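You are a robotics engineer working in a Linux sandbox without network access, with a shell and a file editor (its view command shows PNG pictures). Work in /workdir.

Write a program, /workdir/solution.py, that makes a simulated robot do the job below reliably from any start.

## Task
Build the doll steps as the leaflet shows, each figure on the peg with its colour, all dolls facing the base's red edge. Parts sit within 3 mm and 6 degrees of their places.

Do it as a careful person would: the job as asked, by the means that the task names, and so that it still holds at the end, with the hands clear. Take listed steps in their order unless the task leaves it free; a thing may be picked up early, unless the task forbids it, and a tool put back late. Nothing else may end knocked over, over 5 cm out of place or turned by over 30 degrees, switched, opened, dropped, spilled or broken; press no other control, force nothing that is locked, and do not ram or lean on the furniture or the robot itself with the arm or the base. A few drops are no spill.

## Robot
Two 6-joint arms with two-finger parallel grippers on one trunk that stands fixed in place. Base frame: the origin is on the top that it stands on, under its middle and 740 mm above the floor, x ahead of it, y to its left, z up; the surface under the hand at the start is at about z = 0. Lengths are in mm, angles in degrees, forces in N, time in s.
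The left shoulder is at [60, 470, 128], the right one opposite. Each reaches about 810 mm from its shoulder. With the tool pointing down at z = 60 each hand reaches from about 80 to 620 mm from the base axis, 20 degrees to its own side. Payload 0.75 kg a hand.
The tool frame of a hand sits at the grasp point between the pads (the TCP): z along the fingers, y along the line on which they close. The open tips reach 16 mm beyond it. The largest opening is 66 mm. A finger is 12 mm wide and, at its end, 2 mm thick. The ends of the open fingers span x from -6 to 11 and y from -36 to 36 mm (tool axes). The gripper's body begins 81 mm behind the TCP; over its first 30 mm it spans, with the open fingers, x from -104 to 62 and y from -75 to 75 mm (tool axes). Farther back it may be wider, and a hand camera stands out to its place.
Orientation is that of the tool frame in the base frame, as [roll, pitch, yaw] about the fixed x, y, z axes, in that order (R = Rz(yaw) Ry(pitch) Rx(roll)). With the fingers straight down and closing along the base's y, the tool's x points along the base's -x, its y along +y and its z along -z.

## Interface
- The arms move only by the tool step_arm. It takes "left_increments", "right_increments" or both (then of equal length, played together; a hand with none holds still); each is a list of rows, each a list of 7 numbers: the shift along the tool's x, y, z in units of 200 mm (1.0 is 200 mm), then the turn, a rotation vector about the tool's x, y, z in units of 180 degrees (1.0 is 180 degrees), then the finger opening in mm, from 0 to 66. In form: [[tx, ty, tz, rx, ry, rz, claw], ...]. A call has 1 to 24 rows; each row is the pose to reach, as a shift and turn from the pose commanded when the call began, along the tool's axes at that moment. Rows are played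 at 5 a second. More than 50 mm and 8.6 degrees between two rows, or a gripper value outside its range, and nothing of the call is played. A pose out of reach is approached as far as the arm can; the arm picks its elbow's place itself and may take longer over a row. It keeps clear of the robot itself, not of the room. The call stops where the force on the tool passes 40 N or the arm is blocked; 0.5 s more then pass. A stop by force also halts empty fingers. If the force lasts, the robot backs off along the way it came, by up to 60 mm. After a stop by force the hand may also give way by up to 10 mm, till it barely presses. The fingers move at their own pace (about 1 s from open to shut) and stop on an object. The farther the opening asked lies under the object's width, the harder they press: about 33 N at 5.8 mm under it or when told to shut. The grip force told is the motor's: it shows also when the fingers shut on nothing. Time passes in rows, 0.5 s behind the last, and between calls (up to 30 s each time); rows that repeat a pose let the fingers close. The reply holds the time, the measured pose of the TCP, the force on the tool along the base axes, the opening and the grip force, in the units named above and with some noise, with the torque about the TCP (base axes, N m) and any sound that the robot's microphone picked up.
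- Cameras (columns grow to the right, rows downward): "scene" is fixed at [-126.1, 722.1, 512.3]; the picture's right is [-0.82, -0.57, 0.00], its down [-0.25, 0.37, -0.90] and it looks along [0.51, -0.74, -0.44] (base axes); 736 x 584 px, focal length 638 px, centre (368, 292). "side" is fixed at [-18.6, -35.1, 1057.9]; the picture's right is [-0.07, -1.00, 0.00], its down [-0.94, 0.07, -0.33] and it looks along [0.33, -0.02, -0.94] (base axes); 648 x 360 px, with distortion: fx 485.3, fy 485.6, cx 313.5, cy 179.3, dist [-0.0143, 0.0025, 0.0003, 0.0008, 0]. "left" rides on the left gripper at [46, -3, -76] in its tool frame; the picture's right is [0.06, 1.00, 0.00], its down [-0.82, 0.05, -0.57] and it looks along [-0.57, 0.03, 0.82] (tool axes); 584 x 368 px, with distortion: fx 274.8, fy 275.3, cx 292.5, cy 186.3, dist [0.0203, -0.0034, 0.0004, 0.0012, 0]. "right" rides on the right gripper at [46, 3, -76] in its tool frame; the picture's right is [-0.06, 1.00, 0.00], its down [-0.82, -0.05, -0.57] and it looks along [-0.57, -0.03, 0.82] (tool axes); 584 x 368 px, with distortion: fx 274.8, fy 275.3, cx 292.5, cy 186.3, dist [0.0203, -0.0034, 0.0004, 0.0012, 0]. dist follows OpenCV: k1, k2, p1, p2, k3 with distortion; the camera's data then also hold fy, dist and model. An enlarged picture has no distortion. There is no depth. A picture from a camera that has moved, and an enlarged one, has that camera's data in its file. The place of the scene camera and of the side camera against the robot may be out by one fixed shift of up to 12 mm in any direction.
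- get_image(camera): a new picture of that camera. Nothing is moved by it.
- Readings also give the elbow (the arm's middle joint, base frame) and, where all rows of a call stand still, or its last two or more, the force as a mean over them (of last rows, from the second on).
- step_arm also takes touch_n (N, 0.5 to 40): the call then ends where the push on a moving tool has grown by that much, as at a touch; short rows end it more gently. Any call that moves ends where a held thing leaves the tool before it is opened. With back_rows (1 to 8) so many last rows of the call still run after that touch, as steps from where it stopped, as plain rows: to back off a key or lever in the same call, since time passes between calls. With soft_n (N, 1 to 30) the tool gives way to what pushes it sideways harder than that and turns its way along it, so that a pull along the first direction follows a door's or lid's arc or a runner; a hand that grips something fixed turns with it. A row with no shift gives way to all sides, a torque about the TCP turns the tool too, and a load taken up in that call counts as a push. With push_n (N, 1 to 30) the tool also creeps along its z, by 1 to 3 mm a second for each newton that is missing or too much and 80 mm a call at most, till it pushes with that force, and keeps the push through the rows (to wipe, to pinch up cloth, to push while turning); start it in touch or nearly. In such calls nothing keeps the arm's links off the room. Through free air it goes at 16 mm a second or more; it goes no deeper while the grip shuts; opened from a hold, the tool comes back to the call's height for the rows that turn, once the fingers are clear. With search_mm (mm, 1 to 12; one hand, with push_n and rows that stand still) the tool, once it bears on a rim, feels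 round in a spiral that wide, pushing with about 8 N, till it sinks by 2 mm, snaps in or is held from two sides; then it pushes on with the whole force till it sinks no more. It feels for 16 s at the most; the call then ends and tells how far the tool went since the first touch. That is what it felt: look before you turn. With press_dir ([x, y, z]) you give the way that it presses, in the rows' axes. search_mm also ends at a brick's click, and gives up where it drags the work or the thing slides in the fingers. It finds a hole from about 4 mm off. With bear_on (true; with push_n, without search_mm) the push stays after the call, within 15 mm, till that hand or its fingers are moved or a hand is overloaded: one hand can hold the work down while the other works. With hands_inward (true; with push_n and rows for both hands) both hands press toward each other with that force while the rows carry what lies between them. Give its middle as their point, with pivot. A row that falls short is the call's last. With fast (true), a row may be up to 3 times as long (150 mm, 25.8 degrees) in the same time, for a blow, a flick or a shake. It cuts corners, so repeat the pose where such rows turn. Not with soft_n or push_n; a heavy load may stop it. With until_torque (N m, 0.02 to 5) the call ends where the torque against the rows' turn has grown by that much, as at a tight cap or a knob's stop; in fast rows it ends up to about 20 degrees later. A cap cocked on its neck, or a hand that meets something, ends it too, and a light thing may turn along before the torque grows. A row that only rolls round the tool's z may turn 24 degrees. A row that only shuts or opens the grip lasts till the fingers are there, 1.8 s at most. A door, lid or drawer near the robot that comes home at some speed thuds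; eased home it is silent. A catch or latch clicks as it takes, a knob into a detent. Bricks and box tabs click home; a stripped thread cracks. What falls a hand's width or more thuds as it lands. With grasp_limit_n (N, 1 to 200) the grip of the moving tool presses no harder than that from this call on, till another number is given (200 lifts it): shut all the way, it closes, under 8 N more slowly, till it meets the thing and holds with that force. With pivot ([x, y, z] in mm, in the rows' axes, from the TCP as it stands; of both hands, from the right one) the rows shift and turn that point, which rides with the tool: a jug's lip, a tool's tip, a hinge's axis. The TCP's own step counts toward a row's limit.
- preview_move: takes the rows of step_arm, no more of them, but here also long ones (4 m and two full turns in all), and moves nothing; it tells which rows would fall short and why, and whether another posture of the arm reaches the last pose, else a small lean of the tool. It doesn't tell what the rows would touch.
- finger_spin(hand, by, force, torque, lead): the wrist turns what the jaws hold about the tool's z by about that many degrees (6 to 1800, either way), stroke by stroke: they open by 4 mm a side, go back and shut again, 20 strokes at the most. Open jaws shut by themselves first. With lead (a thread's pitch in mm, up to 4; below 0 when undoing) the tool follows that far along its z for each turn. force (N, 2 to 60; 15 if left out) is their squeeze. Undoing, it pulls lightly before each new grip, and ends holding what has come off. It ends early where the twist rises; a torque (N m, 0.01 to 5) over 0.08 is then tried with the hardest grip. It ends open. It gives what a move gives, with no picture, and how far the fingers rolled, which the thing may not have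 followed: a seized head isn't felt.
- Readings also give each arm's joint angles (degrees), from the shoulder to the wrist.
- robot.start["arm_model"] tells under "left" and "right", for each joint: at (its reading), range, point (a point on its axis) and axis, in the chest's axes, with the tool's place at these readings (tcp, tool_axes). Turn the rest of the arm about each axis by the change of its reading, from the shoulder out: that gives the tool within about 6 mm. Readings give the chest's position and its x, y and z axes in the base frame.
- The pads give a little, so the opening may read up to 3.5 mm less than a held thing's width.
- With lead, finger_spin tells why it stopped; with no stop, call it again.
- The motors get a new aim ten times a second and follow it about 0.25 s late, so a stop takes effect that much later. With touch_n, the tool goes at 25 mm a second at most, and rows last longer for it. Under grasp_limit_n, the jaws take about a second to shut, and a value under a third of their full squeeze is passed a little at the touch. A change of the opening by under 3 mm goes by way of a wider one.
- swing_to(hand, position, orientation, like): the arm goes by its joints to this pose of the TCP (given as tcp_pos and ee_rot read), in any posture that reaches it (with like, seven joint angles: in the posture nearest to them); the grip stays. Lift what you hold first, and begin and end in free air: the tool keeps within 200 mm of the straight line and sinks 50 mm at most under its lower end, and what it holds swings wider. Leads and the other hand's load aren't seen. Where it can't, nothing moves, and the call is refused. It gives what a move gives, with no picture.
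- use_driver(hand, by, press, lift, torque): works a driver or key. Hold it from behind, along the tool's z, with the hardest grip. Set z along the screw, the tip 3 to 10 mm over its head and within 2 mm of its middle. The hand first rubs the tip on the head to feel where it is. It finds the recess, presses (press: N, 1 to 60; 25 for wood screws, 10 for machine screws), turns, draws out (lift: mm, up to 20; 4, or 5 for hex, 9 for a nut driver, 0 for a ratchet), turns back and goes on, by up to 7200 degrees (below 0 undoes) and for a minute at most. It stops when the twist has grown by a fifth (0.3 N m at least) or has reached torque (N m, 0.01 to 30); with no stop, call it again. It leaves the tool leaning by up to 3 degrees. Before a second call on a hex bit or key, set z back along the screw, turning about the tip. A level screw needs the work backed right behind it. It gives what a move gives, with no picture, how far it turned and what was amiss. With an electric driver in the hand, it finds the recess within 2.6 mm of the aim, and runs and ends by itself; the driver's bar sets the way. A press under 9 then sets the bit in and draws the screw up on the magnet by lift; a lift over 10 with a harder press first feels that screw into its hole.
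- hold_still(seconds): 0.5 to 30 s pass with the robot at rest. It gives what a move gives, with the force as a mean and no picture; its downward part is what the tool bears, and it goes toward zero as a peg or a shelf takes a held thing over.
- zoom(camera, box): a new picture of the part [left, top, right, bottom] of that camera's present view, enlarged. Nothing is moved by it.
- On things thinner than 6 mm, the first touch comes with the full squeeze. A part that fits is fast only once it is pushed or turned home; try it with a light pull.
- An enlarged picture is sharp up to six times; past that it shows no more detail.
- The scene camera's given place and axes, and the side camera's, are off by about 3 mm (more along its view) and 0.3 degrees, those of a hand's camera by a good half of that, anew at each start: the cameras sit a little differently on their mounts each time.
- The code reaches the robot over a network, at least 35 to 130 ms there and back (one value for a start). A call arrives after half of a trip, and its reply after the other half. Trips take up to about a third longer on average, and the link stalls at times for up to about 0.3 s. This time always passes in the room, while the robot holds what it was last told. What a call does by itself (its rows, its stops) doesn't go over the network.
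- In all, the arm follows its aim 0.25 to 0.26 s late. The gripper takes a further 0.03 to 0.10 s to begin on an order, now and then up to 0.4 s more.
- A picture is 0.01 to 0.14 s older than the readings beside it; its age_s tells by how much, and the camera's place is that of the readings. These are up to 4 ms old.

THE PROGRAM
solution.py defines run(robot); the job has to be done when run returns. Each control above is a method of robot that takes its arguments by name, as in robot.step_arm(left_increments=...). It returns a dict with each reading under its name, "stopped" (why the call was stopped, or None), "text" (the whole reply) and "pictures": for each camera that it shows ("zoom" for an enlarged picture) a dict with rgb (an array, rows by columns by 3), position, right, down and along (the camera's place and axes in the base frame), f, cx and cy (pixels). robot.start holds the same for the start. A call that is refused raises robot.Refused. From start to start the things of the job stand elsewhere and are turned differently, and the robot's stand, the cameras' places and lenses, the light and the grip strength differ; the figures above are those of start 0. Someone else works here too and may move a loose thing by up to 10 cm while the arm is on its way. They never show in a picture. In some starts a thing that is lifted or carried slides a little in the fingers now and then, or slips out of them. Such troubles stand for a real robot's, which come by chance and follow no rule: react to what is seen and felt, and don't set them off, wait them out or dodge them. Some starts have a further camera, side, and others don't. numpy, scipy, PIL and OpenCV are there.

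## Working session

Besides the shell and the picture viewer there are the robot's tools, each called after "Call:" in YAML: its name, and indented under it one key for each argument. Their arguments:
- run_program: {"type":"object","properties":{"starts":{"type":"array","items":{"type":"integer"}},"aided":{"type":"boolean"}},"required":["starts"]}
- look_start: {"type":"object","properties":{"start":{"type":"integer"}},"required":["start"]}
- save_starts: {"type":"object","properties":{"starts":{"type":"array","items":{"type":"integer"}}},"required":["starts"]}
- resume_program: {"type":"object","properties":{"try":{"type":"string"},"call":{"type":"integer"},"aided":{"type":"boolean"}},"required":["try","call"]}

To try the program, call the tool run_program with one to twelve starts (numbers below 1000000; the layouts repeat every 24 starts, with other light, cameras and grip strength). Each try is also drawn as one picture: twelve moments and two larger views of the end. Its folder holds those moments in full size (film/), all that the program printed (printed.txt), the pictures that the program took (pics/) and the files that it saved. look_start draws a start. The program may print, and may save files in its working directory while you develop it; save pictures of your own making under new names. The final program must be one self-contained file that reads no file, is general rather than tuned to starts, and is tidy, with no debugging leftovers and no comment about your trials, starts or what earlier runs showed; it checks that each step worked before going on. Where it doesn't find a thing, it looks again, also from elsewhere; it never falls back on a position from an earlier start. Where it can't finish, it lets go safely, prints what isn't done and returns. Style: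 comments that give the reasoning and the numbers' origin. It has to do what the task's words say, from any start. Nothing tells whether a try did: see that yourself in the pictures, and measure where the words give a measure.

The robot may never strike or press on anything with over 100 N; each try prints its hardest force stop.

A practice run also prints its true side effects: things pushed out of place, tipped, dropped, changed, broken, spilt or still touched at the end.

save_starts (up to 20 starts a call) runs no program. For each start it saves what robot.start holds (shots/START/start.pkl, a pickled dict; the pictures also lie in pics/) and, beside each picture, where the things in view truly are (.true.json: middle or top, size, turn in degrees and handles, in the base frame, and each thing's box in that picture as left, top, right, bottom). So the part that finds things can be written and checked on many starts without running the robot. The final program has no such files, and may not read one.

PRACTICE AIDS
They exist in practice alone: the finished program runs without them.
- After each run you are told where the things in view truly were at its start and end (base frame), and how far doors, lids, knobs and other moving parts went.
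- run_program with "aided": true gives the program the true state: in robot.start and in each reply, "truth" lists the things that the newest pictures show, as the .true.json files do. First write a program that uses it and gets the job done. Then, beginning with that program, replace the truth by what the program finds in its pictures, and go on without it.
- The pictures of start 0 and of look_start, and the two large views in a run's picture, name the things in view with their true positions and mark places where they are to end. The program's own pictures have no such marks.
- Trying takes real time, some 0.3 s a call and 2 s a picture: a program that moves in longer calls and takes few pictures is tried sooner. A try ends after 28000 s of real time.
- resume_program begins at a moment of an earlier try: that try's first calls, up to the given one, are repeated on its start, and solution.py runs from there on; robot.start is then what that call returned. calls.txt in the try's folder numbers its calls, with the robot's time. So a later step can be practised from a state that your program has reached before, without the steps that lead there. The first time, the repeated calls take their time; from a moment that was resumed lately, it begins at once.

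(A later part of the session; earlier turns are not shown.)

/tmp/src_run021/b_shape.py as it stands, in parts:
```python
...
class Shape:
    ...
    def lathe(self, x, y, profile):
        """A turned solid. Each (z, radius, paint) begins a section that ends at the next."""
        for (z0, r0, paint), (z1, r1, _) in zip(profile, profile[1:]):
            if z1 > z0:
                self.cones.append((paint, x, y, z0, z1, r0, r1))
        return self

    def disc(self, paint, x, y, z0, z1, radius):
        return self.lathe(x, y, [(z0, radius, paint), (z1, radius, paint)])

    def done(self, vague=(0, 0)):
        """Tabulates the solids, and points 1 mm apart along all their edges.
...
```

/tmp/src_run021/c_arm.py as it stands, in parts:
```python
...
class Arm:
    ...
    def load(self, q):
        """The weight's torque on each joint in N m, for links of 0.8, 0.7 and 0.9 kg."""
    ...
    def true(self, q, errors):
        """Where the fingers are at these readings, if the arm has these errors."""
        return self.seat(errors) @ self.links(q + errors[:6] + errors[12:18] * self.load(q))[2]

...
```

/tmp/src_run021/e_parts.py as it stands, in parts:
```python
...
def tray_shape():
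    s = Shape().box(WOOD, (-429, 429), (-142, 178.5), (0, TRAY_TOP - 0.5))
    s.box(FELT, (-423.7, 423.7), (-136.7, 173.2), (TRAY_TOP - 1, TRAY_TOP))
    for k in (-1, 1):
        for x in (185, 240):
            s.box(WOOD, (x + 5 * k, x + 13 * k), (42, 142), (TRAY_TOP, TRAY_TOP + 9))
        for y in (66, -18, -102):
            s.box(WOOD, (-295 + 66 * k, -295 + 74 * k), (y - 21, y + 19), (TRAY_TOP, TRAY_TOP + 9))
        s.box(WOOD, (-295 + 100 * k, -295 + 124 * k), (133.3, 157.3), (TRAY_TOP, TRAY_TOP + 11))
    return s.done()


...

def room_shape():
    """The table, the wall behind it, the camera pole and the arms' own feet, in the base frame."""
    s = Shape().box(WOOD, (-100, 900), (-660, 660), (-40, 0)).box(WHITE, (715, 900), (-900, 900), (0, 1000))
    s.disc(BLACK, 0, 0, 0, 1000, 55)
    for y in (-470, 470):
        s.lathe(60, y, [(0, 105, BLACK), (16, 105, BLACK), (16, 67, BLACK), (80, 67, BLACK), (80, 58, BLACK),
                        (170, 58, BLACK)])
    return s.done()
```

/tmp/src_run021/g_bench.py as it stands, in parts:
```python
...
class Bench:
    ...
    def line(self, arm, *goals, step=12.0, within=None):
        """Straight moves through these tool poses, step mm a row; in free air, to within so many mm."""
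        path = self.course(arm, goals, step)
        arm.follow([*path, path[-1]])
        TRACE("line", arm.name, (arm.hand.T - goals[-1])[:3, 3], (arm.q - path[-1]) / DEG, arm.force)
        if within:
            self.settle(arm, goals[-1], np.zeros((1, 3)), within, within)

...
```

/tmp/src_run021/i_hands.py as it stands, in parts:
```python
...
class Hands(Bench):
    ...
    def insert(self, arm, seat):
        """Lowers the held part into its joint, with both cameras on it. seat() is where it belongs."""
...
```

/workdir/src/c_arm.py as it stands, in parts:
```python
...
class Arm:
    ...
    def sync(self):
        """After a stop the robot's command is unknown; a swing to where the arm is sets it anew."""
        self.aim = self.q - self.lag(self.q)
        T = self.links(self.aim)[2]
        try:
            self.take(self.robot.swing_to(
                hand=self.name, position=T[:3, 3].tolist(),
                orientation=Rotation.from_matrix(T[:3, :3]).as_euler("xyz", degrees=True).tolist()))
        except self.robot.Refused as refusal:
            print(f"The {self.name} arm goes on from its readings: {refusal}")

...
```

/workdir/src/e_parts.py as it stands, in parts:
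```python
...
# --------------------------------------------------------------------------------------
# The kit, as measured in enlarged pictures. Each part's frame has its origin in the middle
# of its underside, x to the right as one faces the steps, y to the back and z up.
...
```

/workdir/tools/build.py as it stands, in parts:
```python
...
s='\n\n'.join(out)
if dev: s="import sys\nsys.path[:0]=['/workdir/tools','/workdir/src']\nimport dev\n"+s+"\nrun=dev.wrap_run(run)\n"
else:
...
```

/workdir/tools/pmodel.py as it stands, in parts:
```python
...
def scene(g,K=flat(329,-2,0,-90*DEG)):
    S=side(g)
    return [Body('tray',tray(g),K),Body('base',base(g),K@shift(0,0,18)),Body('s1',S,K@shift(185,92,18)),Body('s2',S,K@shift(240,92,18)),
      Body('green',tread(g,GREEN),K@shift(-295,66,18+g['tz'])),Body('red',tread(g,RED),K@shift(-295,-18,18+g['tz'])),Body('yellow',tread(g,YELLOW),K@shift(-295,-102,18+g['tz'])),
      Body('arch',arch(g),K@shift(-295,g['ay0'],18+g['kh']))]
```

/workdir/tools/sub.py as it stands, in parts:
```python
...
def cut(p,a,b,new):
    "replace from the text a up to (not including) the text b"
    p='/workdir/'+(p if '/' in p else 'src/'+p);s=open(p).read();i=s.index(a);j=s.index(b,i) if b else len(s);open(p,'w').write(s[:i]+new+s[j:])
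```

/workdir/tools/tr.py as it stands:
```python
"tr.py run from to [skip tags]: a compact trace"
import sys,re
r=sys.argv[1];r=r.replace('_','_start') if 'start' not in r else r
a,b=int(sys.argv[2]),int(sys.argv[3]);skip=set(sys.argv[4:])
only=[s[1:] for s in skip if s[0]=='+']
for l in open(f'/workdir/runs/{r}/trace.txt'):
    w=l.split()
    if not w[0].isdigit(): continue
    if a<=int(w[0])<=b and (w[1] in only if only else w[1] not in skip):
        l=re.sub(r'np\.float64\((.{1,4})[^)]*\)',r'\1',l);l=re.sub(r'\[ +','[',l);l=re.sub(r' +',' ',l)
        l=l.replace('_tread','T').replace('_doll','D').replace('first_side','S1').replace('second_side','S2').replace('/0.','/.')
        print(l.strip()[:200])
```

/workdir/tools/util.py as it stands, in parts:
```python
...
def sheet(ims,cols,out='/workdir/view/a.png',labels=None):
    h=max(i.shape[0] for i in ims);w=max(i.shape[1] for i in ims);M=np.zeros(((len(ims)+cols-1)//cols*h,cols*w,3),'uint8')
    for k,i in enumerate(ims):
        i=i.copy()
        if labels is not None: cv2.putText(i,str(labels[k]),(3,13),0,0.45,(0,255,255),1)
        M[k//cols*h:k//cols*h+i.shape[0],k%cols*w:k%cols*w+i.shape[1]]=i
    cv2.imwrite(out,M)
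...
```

```bash
cd /workdir; for k in side tread flip arch; do (timeout 280 python3 tools/dry3.py $k 0 8 2>&1 | grep -v "^Trying\|^While" | cut -c1-200) > /tmp/d3_$k.txt & if [ $k = tread ] || [ $k = arch ]; then wait; fi; done; cat /tmp/d3_*.txt
```

```text
0 arch [432. 128.  24.] -31 True 2s takel[-102.   12.   57.] Ml[64.  0. 82.] Mr[ 0.  0. 94.]
1 arch [411. 291.  24.] -175 True 3s takel[102.  12.  57.] Ml[-64.   0.  82.] Mr[ 0.  0. 94.]
2 arch [478. 259.  33.] -97 True 2s takel[ 0. 12. 94.] Ml[-64. -12.  82.] Mr[ 0.  0. 94.]
3 arch [406. 152.  24.] 156 True 2s takel[-102.   12.   57.] Ml[64.  0. 82.] Mr[ 0.  0. 94.]
4 arch [426. 200.  31.] -164 True 3s takel[64. 12. 82.] Ml[-64.   0.  82.] Mr[ 0.  0. 94.]
5 arch [425. 213.  31.] -69 True 2s takel[ 0. 12. 94.] Ml[-64. -12.  82.] Mr[ 0.  0. 94.]
6 arch [422. 253.  31.] -134 True 2s takel[ 0. 12. 94.] Ml[-64. -12.  82.] Mr[ 0.  0. 94.]
7 arch [443. 196.  31.] 169 True 2s takel[ 0. 12. 94.] Ml[-64. -12.  82.] Mr[ 0.  0. 94.]
0 green tread [313. 284.  35.] 0 True 3s takel[65.  0. -3.] Ml[ 0.  0. 11.]
1 yellow tread [194. 282.  18.] 0 True 3s takel[65.  0. -3.] Ml[ 0.  0. 11.]
2 red tread [344. 257.  27.] 0 True 4s takel[-65.   0.  -3.] Ml[65.  0. -3.] Mr[ 0.  0. 11.] Mr[ 0.  0. 13.]
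3 green tread [289.   5.  38.] 0 False 4s !no hand reaches the green tread !no hand reaches the green tread
4 yellow tread [242. 301.  27.] 0 True 2s takel[-65.   0.  -3.] Ml[ 0.  0. 11.]
5 red tread [341. 206.  27.] 0 True 3s takel[-65.   0.  -3.] Ml[65.  0. -3.] Mr[ 0.  0. 11.]
6 green tread [350. 203.  35.] 0 True 4s takel[-65.   0.  -3.] Ml[ 0.  0. 11.]
7 yellow tread [274. 274.  35.] 0 True 2s takel[-65.   0.  -3.] Ml[ 0.  0. 11.]
0 first side [330. -64.  42.] -31 True 2s taker[ 12. -40.  18.] Mr[ 0. 15. 55.]
1 second side [404. -57.  42.] 73 True 2s taker[-12. -40.  18.] Mr[ 0. 55. 40.] Ml[ 0. 15. 55.]
2 first side [311. -54.  42.] 153 True 1s taker[-12. -40.  18.] Mr[ 0. 15. 55.]
3 second side [431.  -8.  42.] 113 True 3s takel[ 12. -40.  18.] Ml[ 0. 15. 55.]
4 first side [245.  -7.  42.] -20 True 2s taker[-12. -40.  18.] Mr[ 0. 15. 55.]
5 second side [435. -53.  42.] 144 True 2s takel[ 12. -40.  18.] Ml[ 0. 15. 55.]
6 first side [341. -62.  42.] -166 True 1s taker[-12. -40.  18.] Mr[ 0. 15. 55.]
7 second side [ 468. -258.   31.] -45 True 3s taker[-12.  54.  84.] Mr[ 12. -40.  18.] Ml[ 0. 15. 55.]
0 green tread [313. 284.  43.] -22 True 1s takel[25.  0. 21.]
1 yellow tread [194. 282.  26.] -175 True 1s takel[25.  0. 13.]
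2 red tread [344. 257.  27.] -97 True 1s takel[ 0.  0. 19.]
3 green tread [289.   5.  46.] 31 True 1s takel[ 0.  0. 19.]
4 yellow tread [206. 147.  26.] 48 True 2s takel[-25.   0.  22.]
5 red tread [341. 206.  35.] -69 True 1s takel[25.  0. 11.]
6 green tread [350. 203.  43.] -166 True 2s takel[ 0.  0. 14.]
7 yellow tread [274. 274.  43.] -45 True 1s takel[-25.   0.  14.]
```

```bash
cd /workdir; python3 tools/tr.py 021_44 2020 2100 settle widened | cut -c1-220; grep -n "no room\|def travel" src/*.py | cut -c1-120
```

```text
2026 fit #165 r 0.90 tray:180/.93 S1:30/.80 yellowT:9/.44 redT:19/.84 base:128/.95 S2:106/.95
2027 take second side right [-12.5 -40. 17.5 -69.28 69.28 -69.28] 3.00
2037 fit #166 r 0.88 tray:160/.86 base:57/1.00 S2:126/.92
2039 line right [-0.43 1.12 -0.21] [0.2 0.09 -0.07 -0.02 -0. 0.17] [-1.2 -0.2 1.6]
2041 line right [0.23 0.37 -0.55] [0.13 0.23 -0.22 -0.26 0.16 0.31] [1.2 -0.2 2.3]
2044 fit #167 r 0.80 tray:177/.75 S2:172/.92
2044 at grasp [-0.17 0.23 0.05 -0.04 0.31 -0.01]
2048 width 35.30
2053 line right [-0.49 -0.94 -1.01] [0. -0.05 0.28 -0.15 -0.2 -0.04] [-0.5 0.6 -4. ]
2055 fit #168 r 0.80 tray:53/.53 base:25/.96 S2:134/.94
2091 TROUBLE second side no room for the right arm
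2098 line right [-0.51 -0.29 -0.02] [0.09 -0.05 0.05 -0.17 0.08 0.22] [0.3 0.1 -4.2]
2098 aside second side [368.92 -227.47 38.42] -80.28 -0.15
src/g_bench.py:78:            raise NoWay(f"no room for the {arm.name} arm")
src/g_bench.py:138:    def travel(self, arm, T, grip=None, pushy=True):
src/k_plan.py:254:        raise NoWay(f"there is no room to push the {figure.name} out")
```

```bash
cd /workdir; ls shots | sort -n | tr '\n' ' '; echo; python3 - <<'E'
import json,glob,os,numpy as np
for d in sorted(glob.glob('shots/*'),key=lambda s:int(s.split('/')[1])):
    n=int(d.split('/')[1]);seen={}
    for f in glob.glob(d+'/pics/*.true.json'):
        J=json.load(open(f))
        L=J if isinstance(J,list) else J.get('things',J.get('truth'))
        for t in L:
            c=t.get('middle') or t.get('centre') or t.get('top')
            if c and ('doll' in t['name'] or 'pot' in t['name']):
                r=np.hypot(c[0]-60,c[1]+470)
                if r<175: seen[t['name']]=(round(r),c,t.get('tilt'))
    if seen: print(n,n%24,seen)
E
python3 tools/tr.py 021_44 1380 1480 settle widened | cut -c1-200
```

```text
0 1 2 3 4 5 6 7 8 9 10 11 12 13 14 15 16 17 18 19 20 21 22 23 
0 0 {'red doll': (127, [187.0, -462.0, 35.0], 0)}
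1 1 {'toy water pot': (154, [214.0, -467.0, 30.0], 0)}
4 4 {'black doll': (161, [210.0, -411.0, 35.0], 0)}
5 5 {'yellow doll': (136, [139.0, -359.0, 30.0], 0), 'blue doll': (167, [227.0, -471.0, 30.0], 0)}
7 7 {'pink doll': (170, [131.0, -316.0, 30.0], 0), 'toy water pot': (144, [203.0, -451.0, 30.0], 0)}
9 9 {'pink doll': (138, [198.0, -476.0, 30.0], 0)}
12 12 {'pink doll': (145, [203.0, -444.0, 48.0], 0)}
13 13 {'black doll': (149, [148.0, -350.0, 35.0], 0)}
14 14 {'orange doll': (170, [135.0, -317.0, 30.0], 0)}
16 16 {'green doll': (157, [131.0, -330.0, 30.0], 0), 'toy water pot': (158, [168.0, -355.0, 13.0], 104)}
17 17 {'red doll': (101, [156.0, -439.0, 51.0], 0)}
18 18 {'yellow doll': (156, [216.0, -468.0, 12.0], 98)}
19 19 {'purple doll': (168, [145.0, -325.0, 30.0], 0)}
20 20 {'red doll': (90, [137.0, -424.0, 50.0], 0), 'black doll': (142, [155.0, -364.0, 35.0], 0)}
21 21 {'white doll': (172, [168.0, -336.0, 21.0], 75), 'green doll': (143, [200.0, -439.0, 30.0], 0)}
22 22 {'green doll': (130, [143.0, -370.0, 30.0], 0)}
23 23 {'yellow doll': (163, [180.0, -360.0, 30.0], 0), 'green doll': (165, [225.0, -466.0, 30.0], 0)}
1399 fit #120 r 0.62 tray:82/.66 greenT:105/.38 redT:9/.89 arch:79/.87 base:21/.38 pot:80/.76
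1403 line right [-0.33 0.16 -0.45] [0.09 0.06 0.04 -0.14 -0.11 -0.07] [0.2 1.3 2. ]
1405 line right [0.99 0.03 1.19] [-0.11 -0.14 -0.09 -0.12 0.1 -0.18] [-0.1 0.1 4.2]
1412 line right [1.01 1.11 0.62] [0.08 0.15 -0.26 -0.47 0. 0.76] [0.2 0.5 -3.5]
1415 fit #121 r 0.72 tray:111/.67 S1:26/.92 greenT:113/.49 redT:17/.88 arch:68/.87 base:106/.88 pot:62/.76
1415 take second side right [0. 15. 55. -115.23 115.23 22.4 ] 0.00
1423 fit #122 r 0.80 tray:78/.85 S2:107/.83 base:47/.83
1426 line right [-0.14 0.51 1. ] [0.08 -0.06 -0.06 -0.11 0. -0.06] [-2.5 -3.3 0.4]
1428 line right [0.32 -0.42 -1.04] [-0.04 0.09 0.03 -0.05 -0.04 -0.09] [-3.6 -5.6 -0.5]
1430 fit #123 r 0.62 tray:87/.89 S2:143/.72 arch:52/.00 base:17/.76
1430 at grasp [0.13 -0.23 0.24 -0.24 0.06 -0.11]
1435 width 8.20
1441 line right [0.73 0.21 -2.25] [-0.01 0.36 -0.22 -0.09 0.05 -0.04] [0.3 0.5 -2.9]
1443 fit #124 r 0.77 tray:61/.80 S2:70/.81 base:34/.85
1445 sweep red doll [140.56 -425.52 50.5 ] [157.88 -348.39 23. ] -31.10 [68.5 -41.32 0. ]
1454 fit #125 r 0.77 tray:28/.71 S2:76/.91
1456 line right [-0.01 -1.26 -1.23] [-0.13 -0.49 0.46 -0.14 -0.27 -0.1 ] [1. 0.7 3.1]
1465 SHORT right [13.05 -5.32 1.41 -2.13 0.49 12.54] [31.84 -46.62 157.79 17.81 49.55 -36.18] time: 581.0 | left_tcp_pos: [276.4, 429.8, 266.6] | left_ee_rot: [-178.6, 4.4, -178.9] | left_contact_forc
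1468 TROUBLE second side the right arm stopped in row 21 (right hand): the force on the tool passed its limit at 47 N (the readings are from after the stop); the commanded pose is now the measured one
1477 line right [0.32 -1.42 -0.26] [-0.35 -0.1 0.04 -0.15 0.19 0.11] [0.7 -0.1 -3.4]
1477 aside second side [433.73 -241.71 18. ] -88.13 1.00
```

```bash
cd /workdir; ls shots/3/pics; python3 - <<'E'
import sys;sys.path.insert(0,'tools')
from util import *
import glob
ims=[];lab=[]
for n in range(24):
    f=glob.glob(f'shots/{n}/pics/*scene.png')[0];I=cv2.imread(f);ims.append(cv2.resize(I,(330,262),interpolation=cv2.INTER_AREA));lab.append(str(n))
sheet(ims,6,labels=lab)
E
```

```text
000_left.json
000_left.png
000_left.true.json
000_right.json
000_right.png
000_right.true.json
000_scene.json
000_scene.png
000_scene.true.json
000_side.json
000_side.png
000_side.true.json
```

View /workdir/view/a.png

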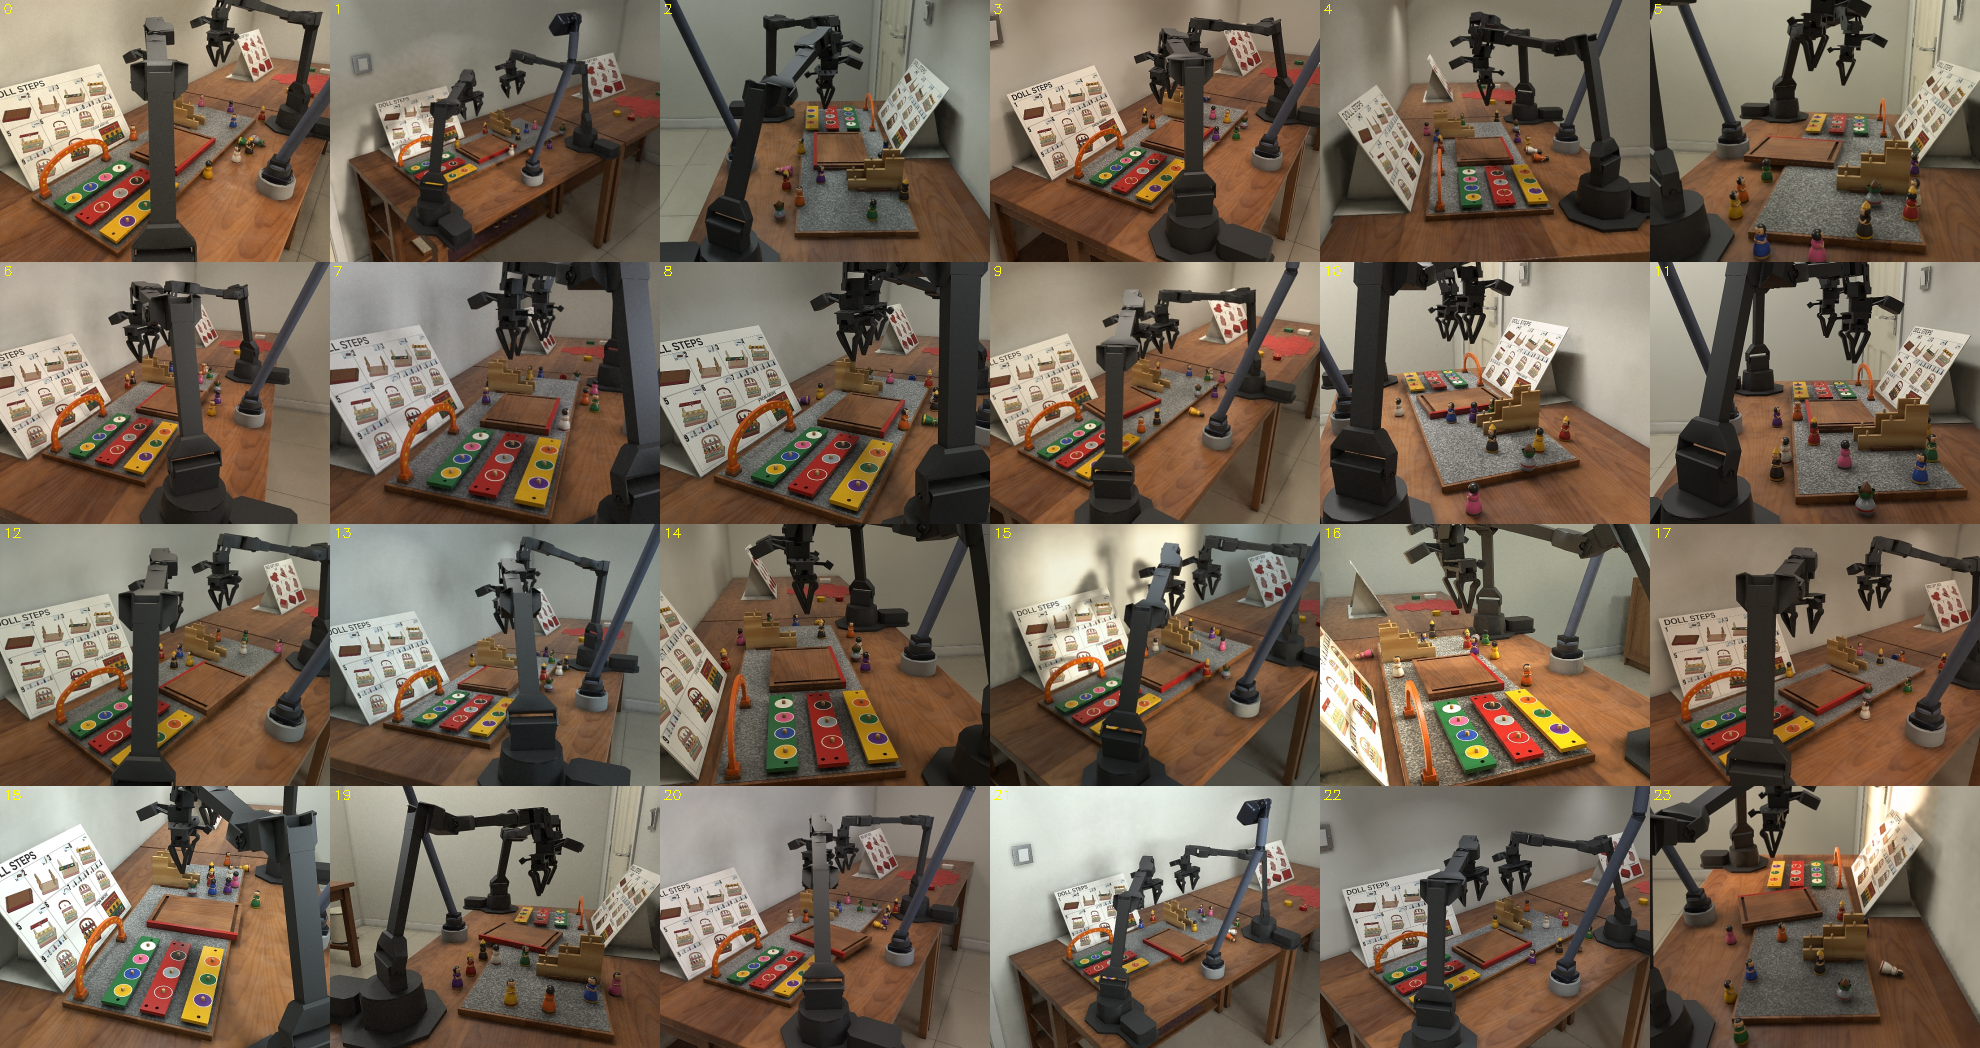

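```bash
cd /workdir; python3 - <<'E'
import json,glob,os,numpy as np,sys
sys.path.insert(0,'tools')
from util import *
seen={}
for f in glob.glob('shots/*/pics/*.true.json'):
    J=json.load(open(f));L=J if isinstance(J,list) else J.get('things',J.get('truth'))
    for t in L:
        c=t.get('middle') or t.get('centre') or t.get('top')
        if c and c[1]<-620: seen.setdefault(t['name'],[]).append(c)
for k,v in seen.items(): print(k,len(v),np.min(v,0),np.max(v,0))
ims=[]
for n in (4,14,16,20):
    S=pickle.load(open(f'shots/{n}/start.pkl','rb'))['pictures']['scene']
    I=S['rgb'][...,::-1].copy();R=np.array([S['right'],S['down'],S['along']]);p=np.array(S['position'])
    def P(X):
        c=R@(np.array(X,float)-p);return int(S['f']*c[0]/c[2]+S['cx']),int(S['f']*c[1]/c[2]+S['cy'])
    for y in (-600,-800,-1000,-1200):
        cv2.line(I,P((-100,y,0)),P((700,y,0)),(0,255,255),1);cv2.putText(I,str(y),P((700,y,0)),0,.4,(255,0,0),1)
    for x in (-100,700): cv2.line(I,P((x,-600,0)),P((x,-1200,0)),(0,255,255),1)
    ims.append(I)
h=min(i.shape[0] for i in ims);w=min(i.shape[1] for i in ims)
sheet([cv2.resize(i,(w,h)) for i in ims],2)
E
```

```text
(no output)
```

View /workdir/view/a.png

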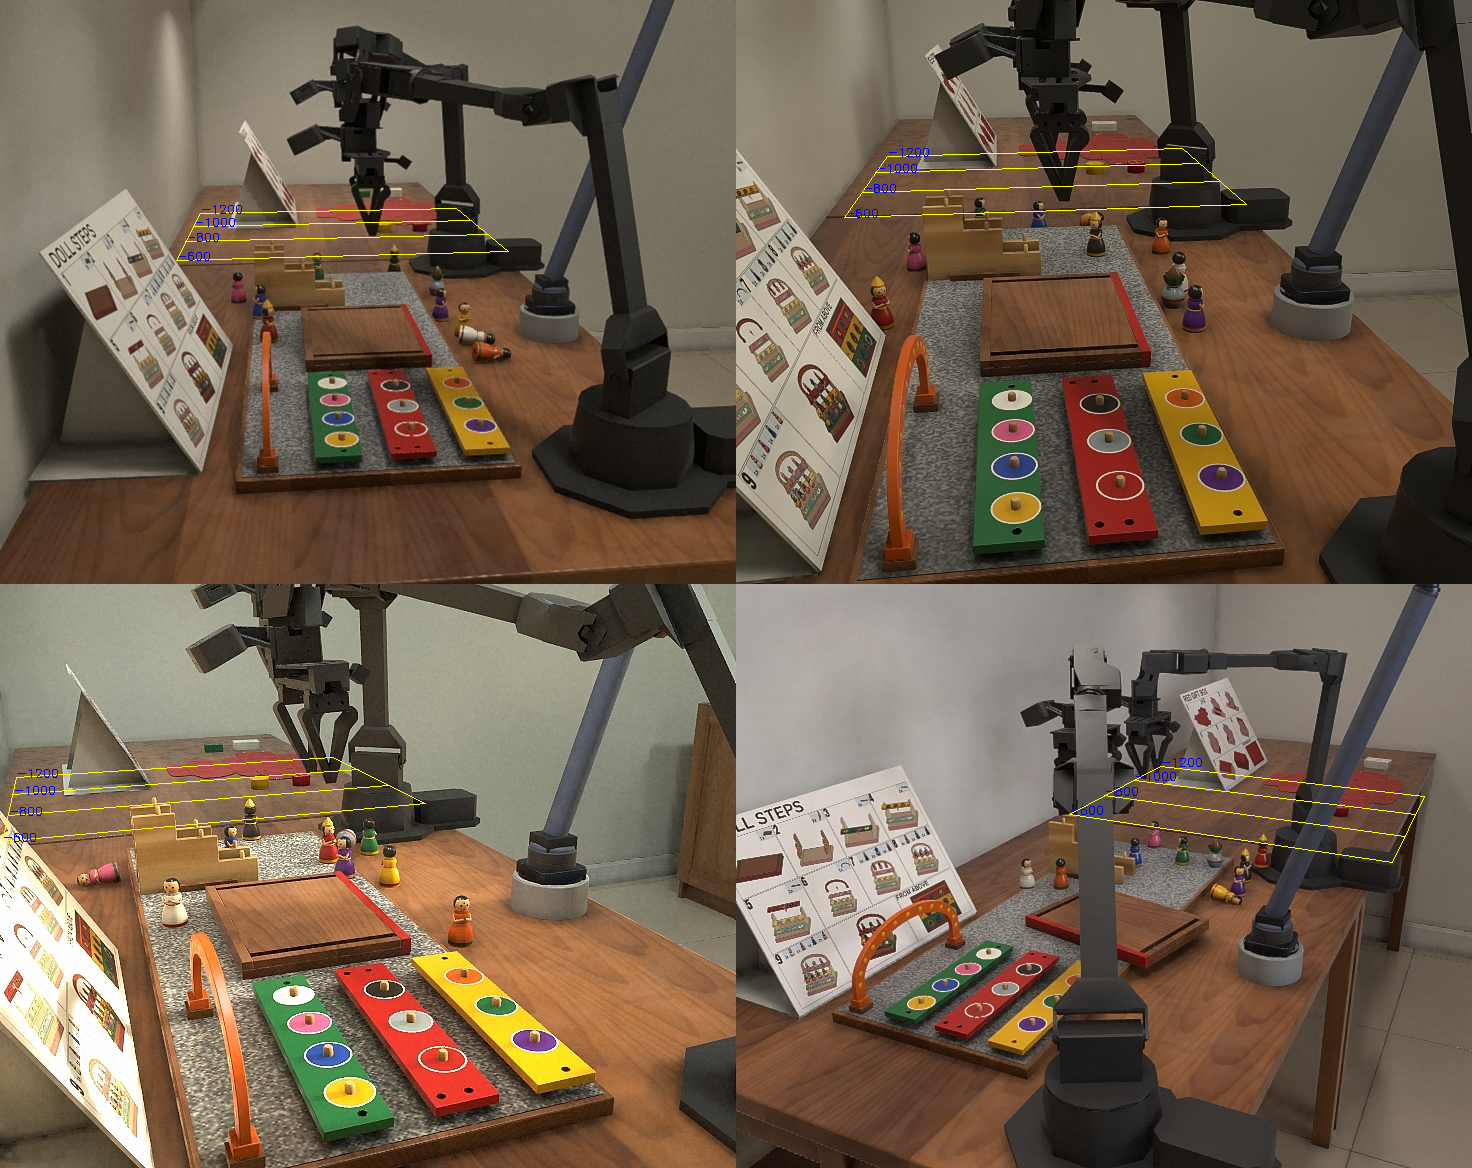

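```bash
cd /workdir/tools; cat sub.py; cat > /tmp/ed1.py <<'E'
import sys;sys.path.insert(0,'/workdir/tools')
from sub import *
# room
cut('e_parts.py','def room_shape():','    return s.done()','''def room_shape():
    """In the base frame: the tables, the wall behind them, the camera pole and the arms' own feet, whose
    housings count as the squares round them. Far to the right lies someone else's work, with its leaflet."""
    s = Shape().box(WOOD, (-100, 900), (-1300, 660), (-40, 0)).box(WHITE, (715, 900), (-1300, 900), (0, 1000))
    s.box(WOOD, (-100, 380), (-1300, -915), (0, 40)).box(WHITE, (380, 715), (-1300, -930), (0, 280))
    s.disc(BLACK, 0, 0, 0, 1000, 55)
    for y in (-470, 470):
        s.lathe(60, y, [(0, 105, BLACK), (16, 105, BLACK), (16, 58, BLACK), (170, 58, BLACK)])
        s.box(BLACK, (-4, 124), (y - 64, y + 64), (16, 80))
''') if 0 else None
E
grep -n "def room_shape" -A9 ../src/e_parts.py | head -3
```

```text
def sub(p,a,b,n=1):
    p='/workdir/'+(p if '/' in p else 'src/'+p);s=open(p).read();assert a in s,(p,a);open(p,'w').write(s.replace(a,b,n))
def cut(p,a,b,new):
    "replace from the text a up to (not including) the text b"
    p='/workdir/'+(p if '/' in p else 'src/'+p);s=open(p).read();i=s.index(a);j=s.index(b,i) if b else len(s);open(p,'w').write(s[:i]+new+s[j:])
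111:def room_shape():
112-    """The table, the wall behind it, the camera pole and the arms' own feet, in the base frame."""
113-    s = Shape().box(WOOD, (-100, 900), (-660, 660), (-40, 0)).box(WHITE, (715, 900), (-900, 900), (0, 1000))
```

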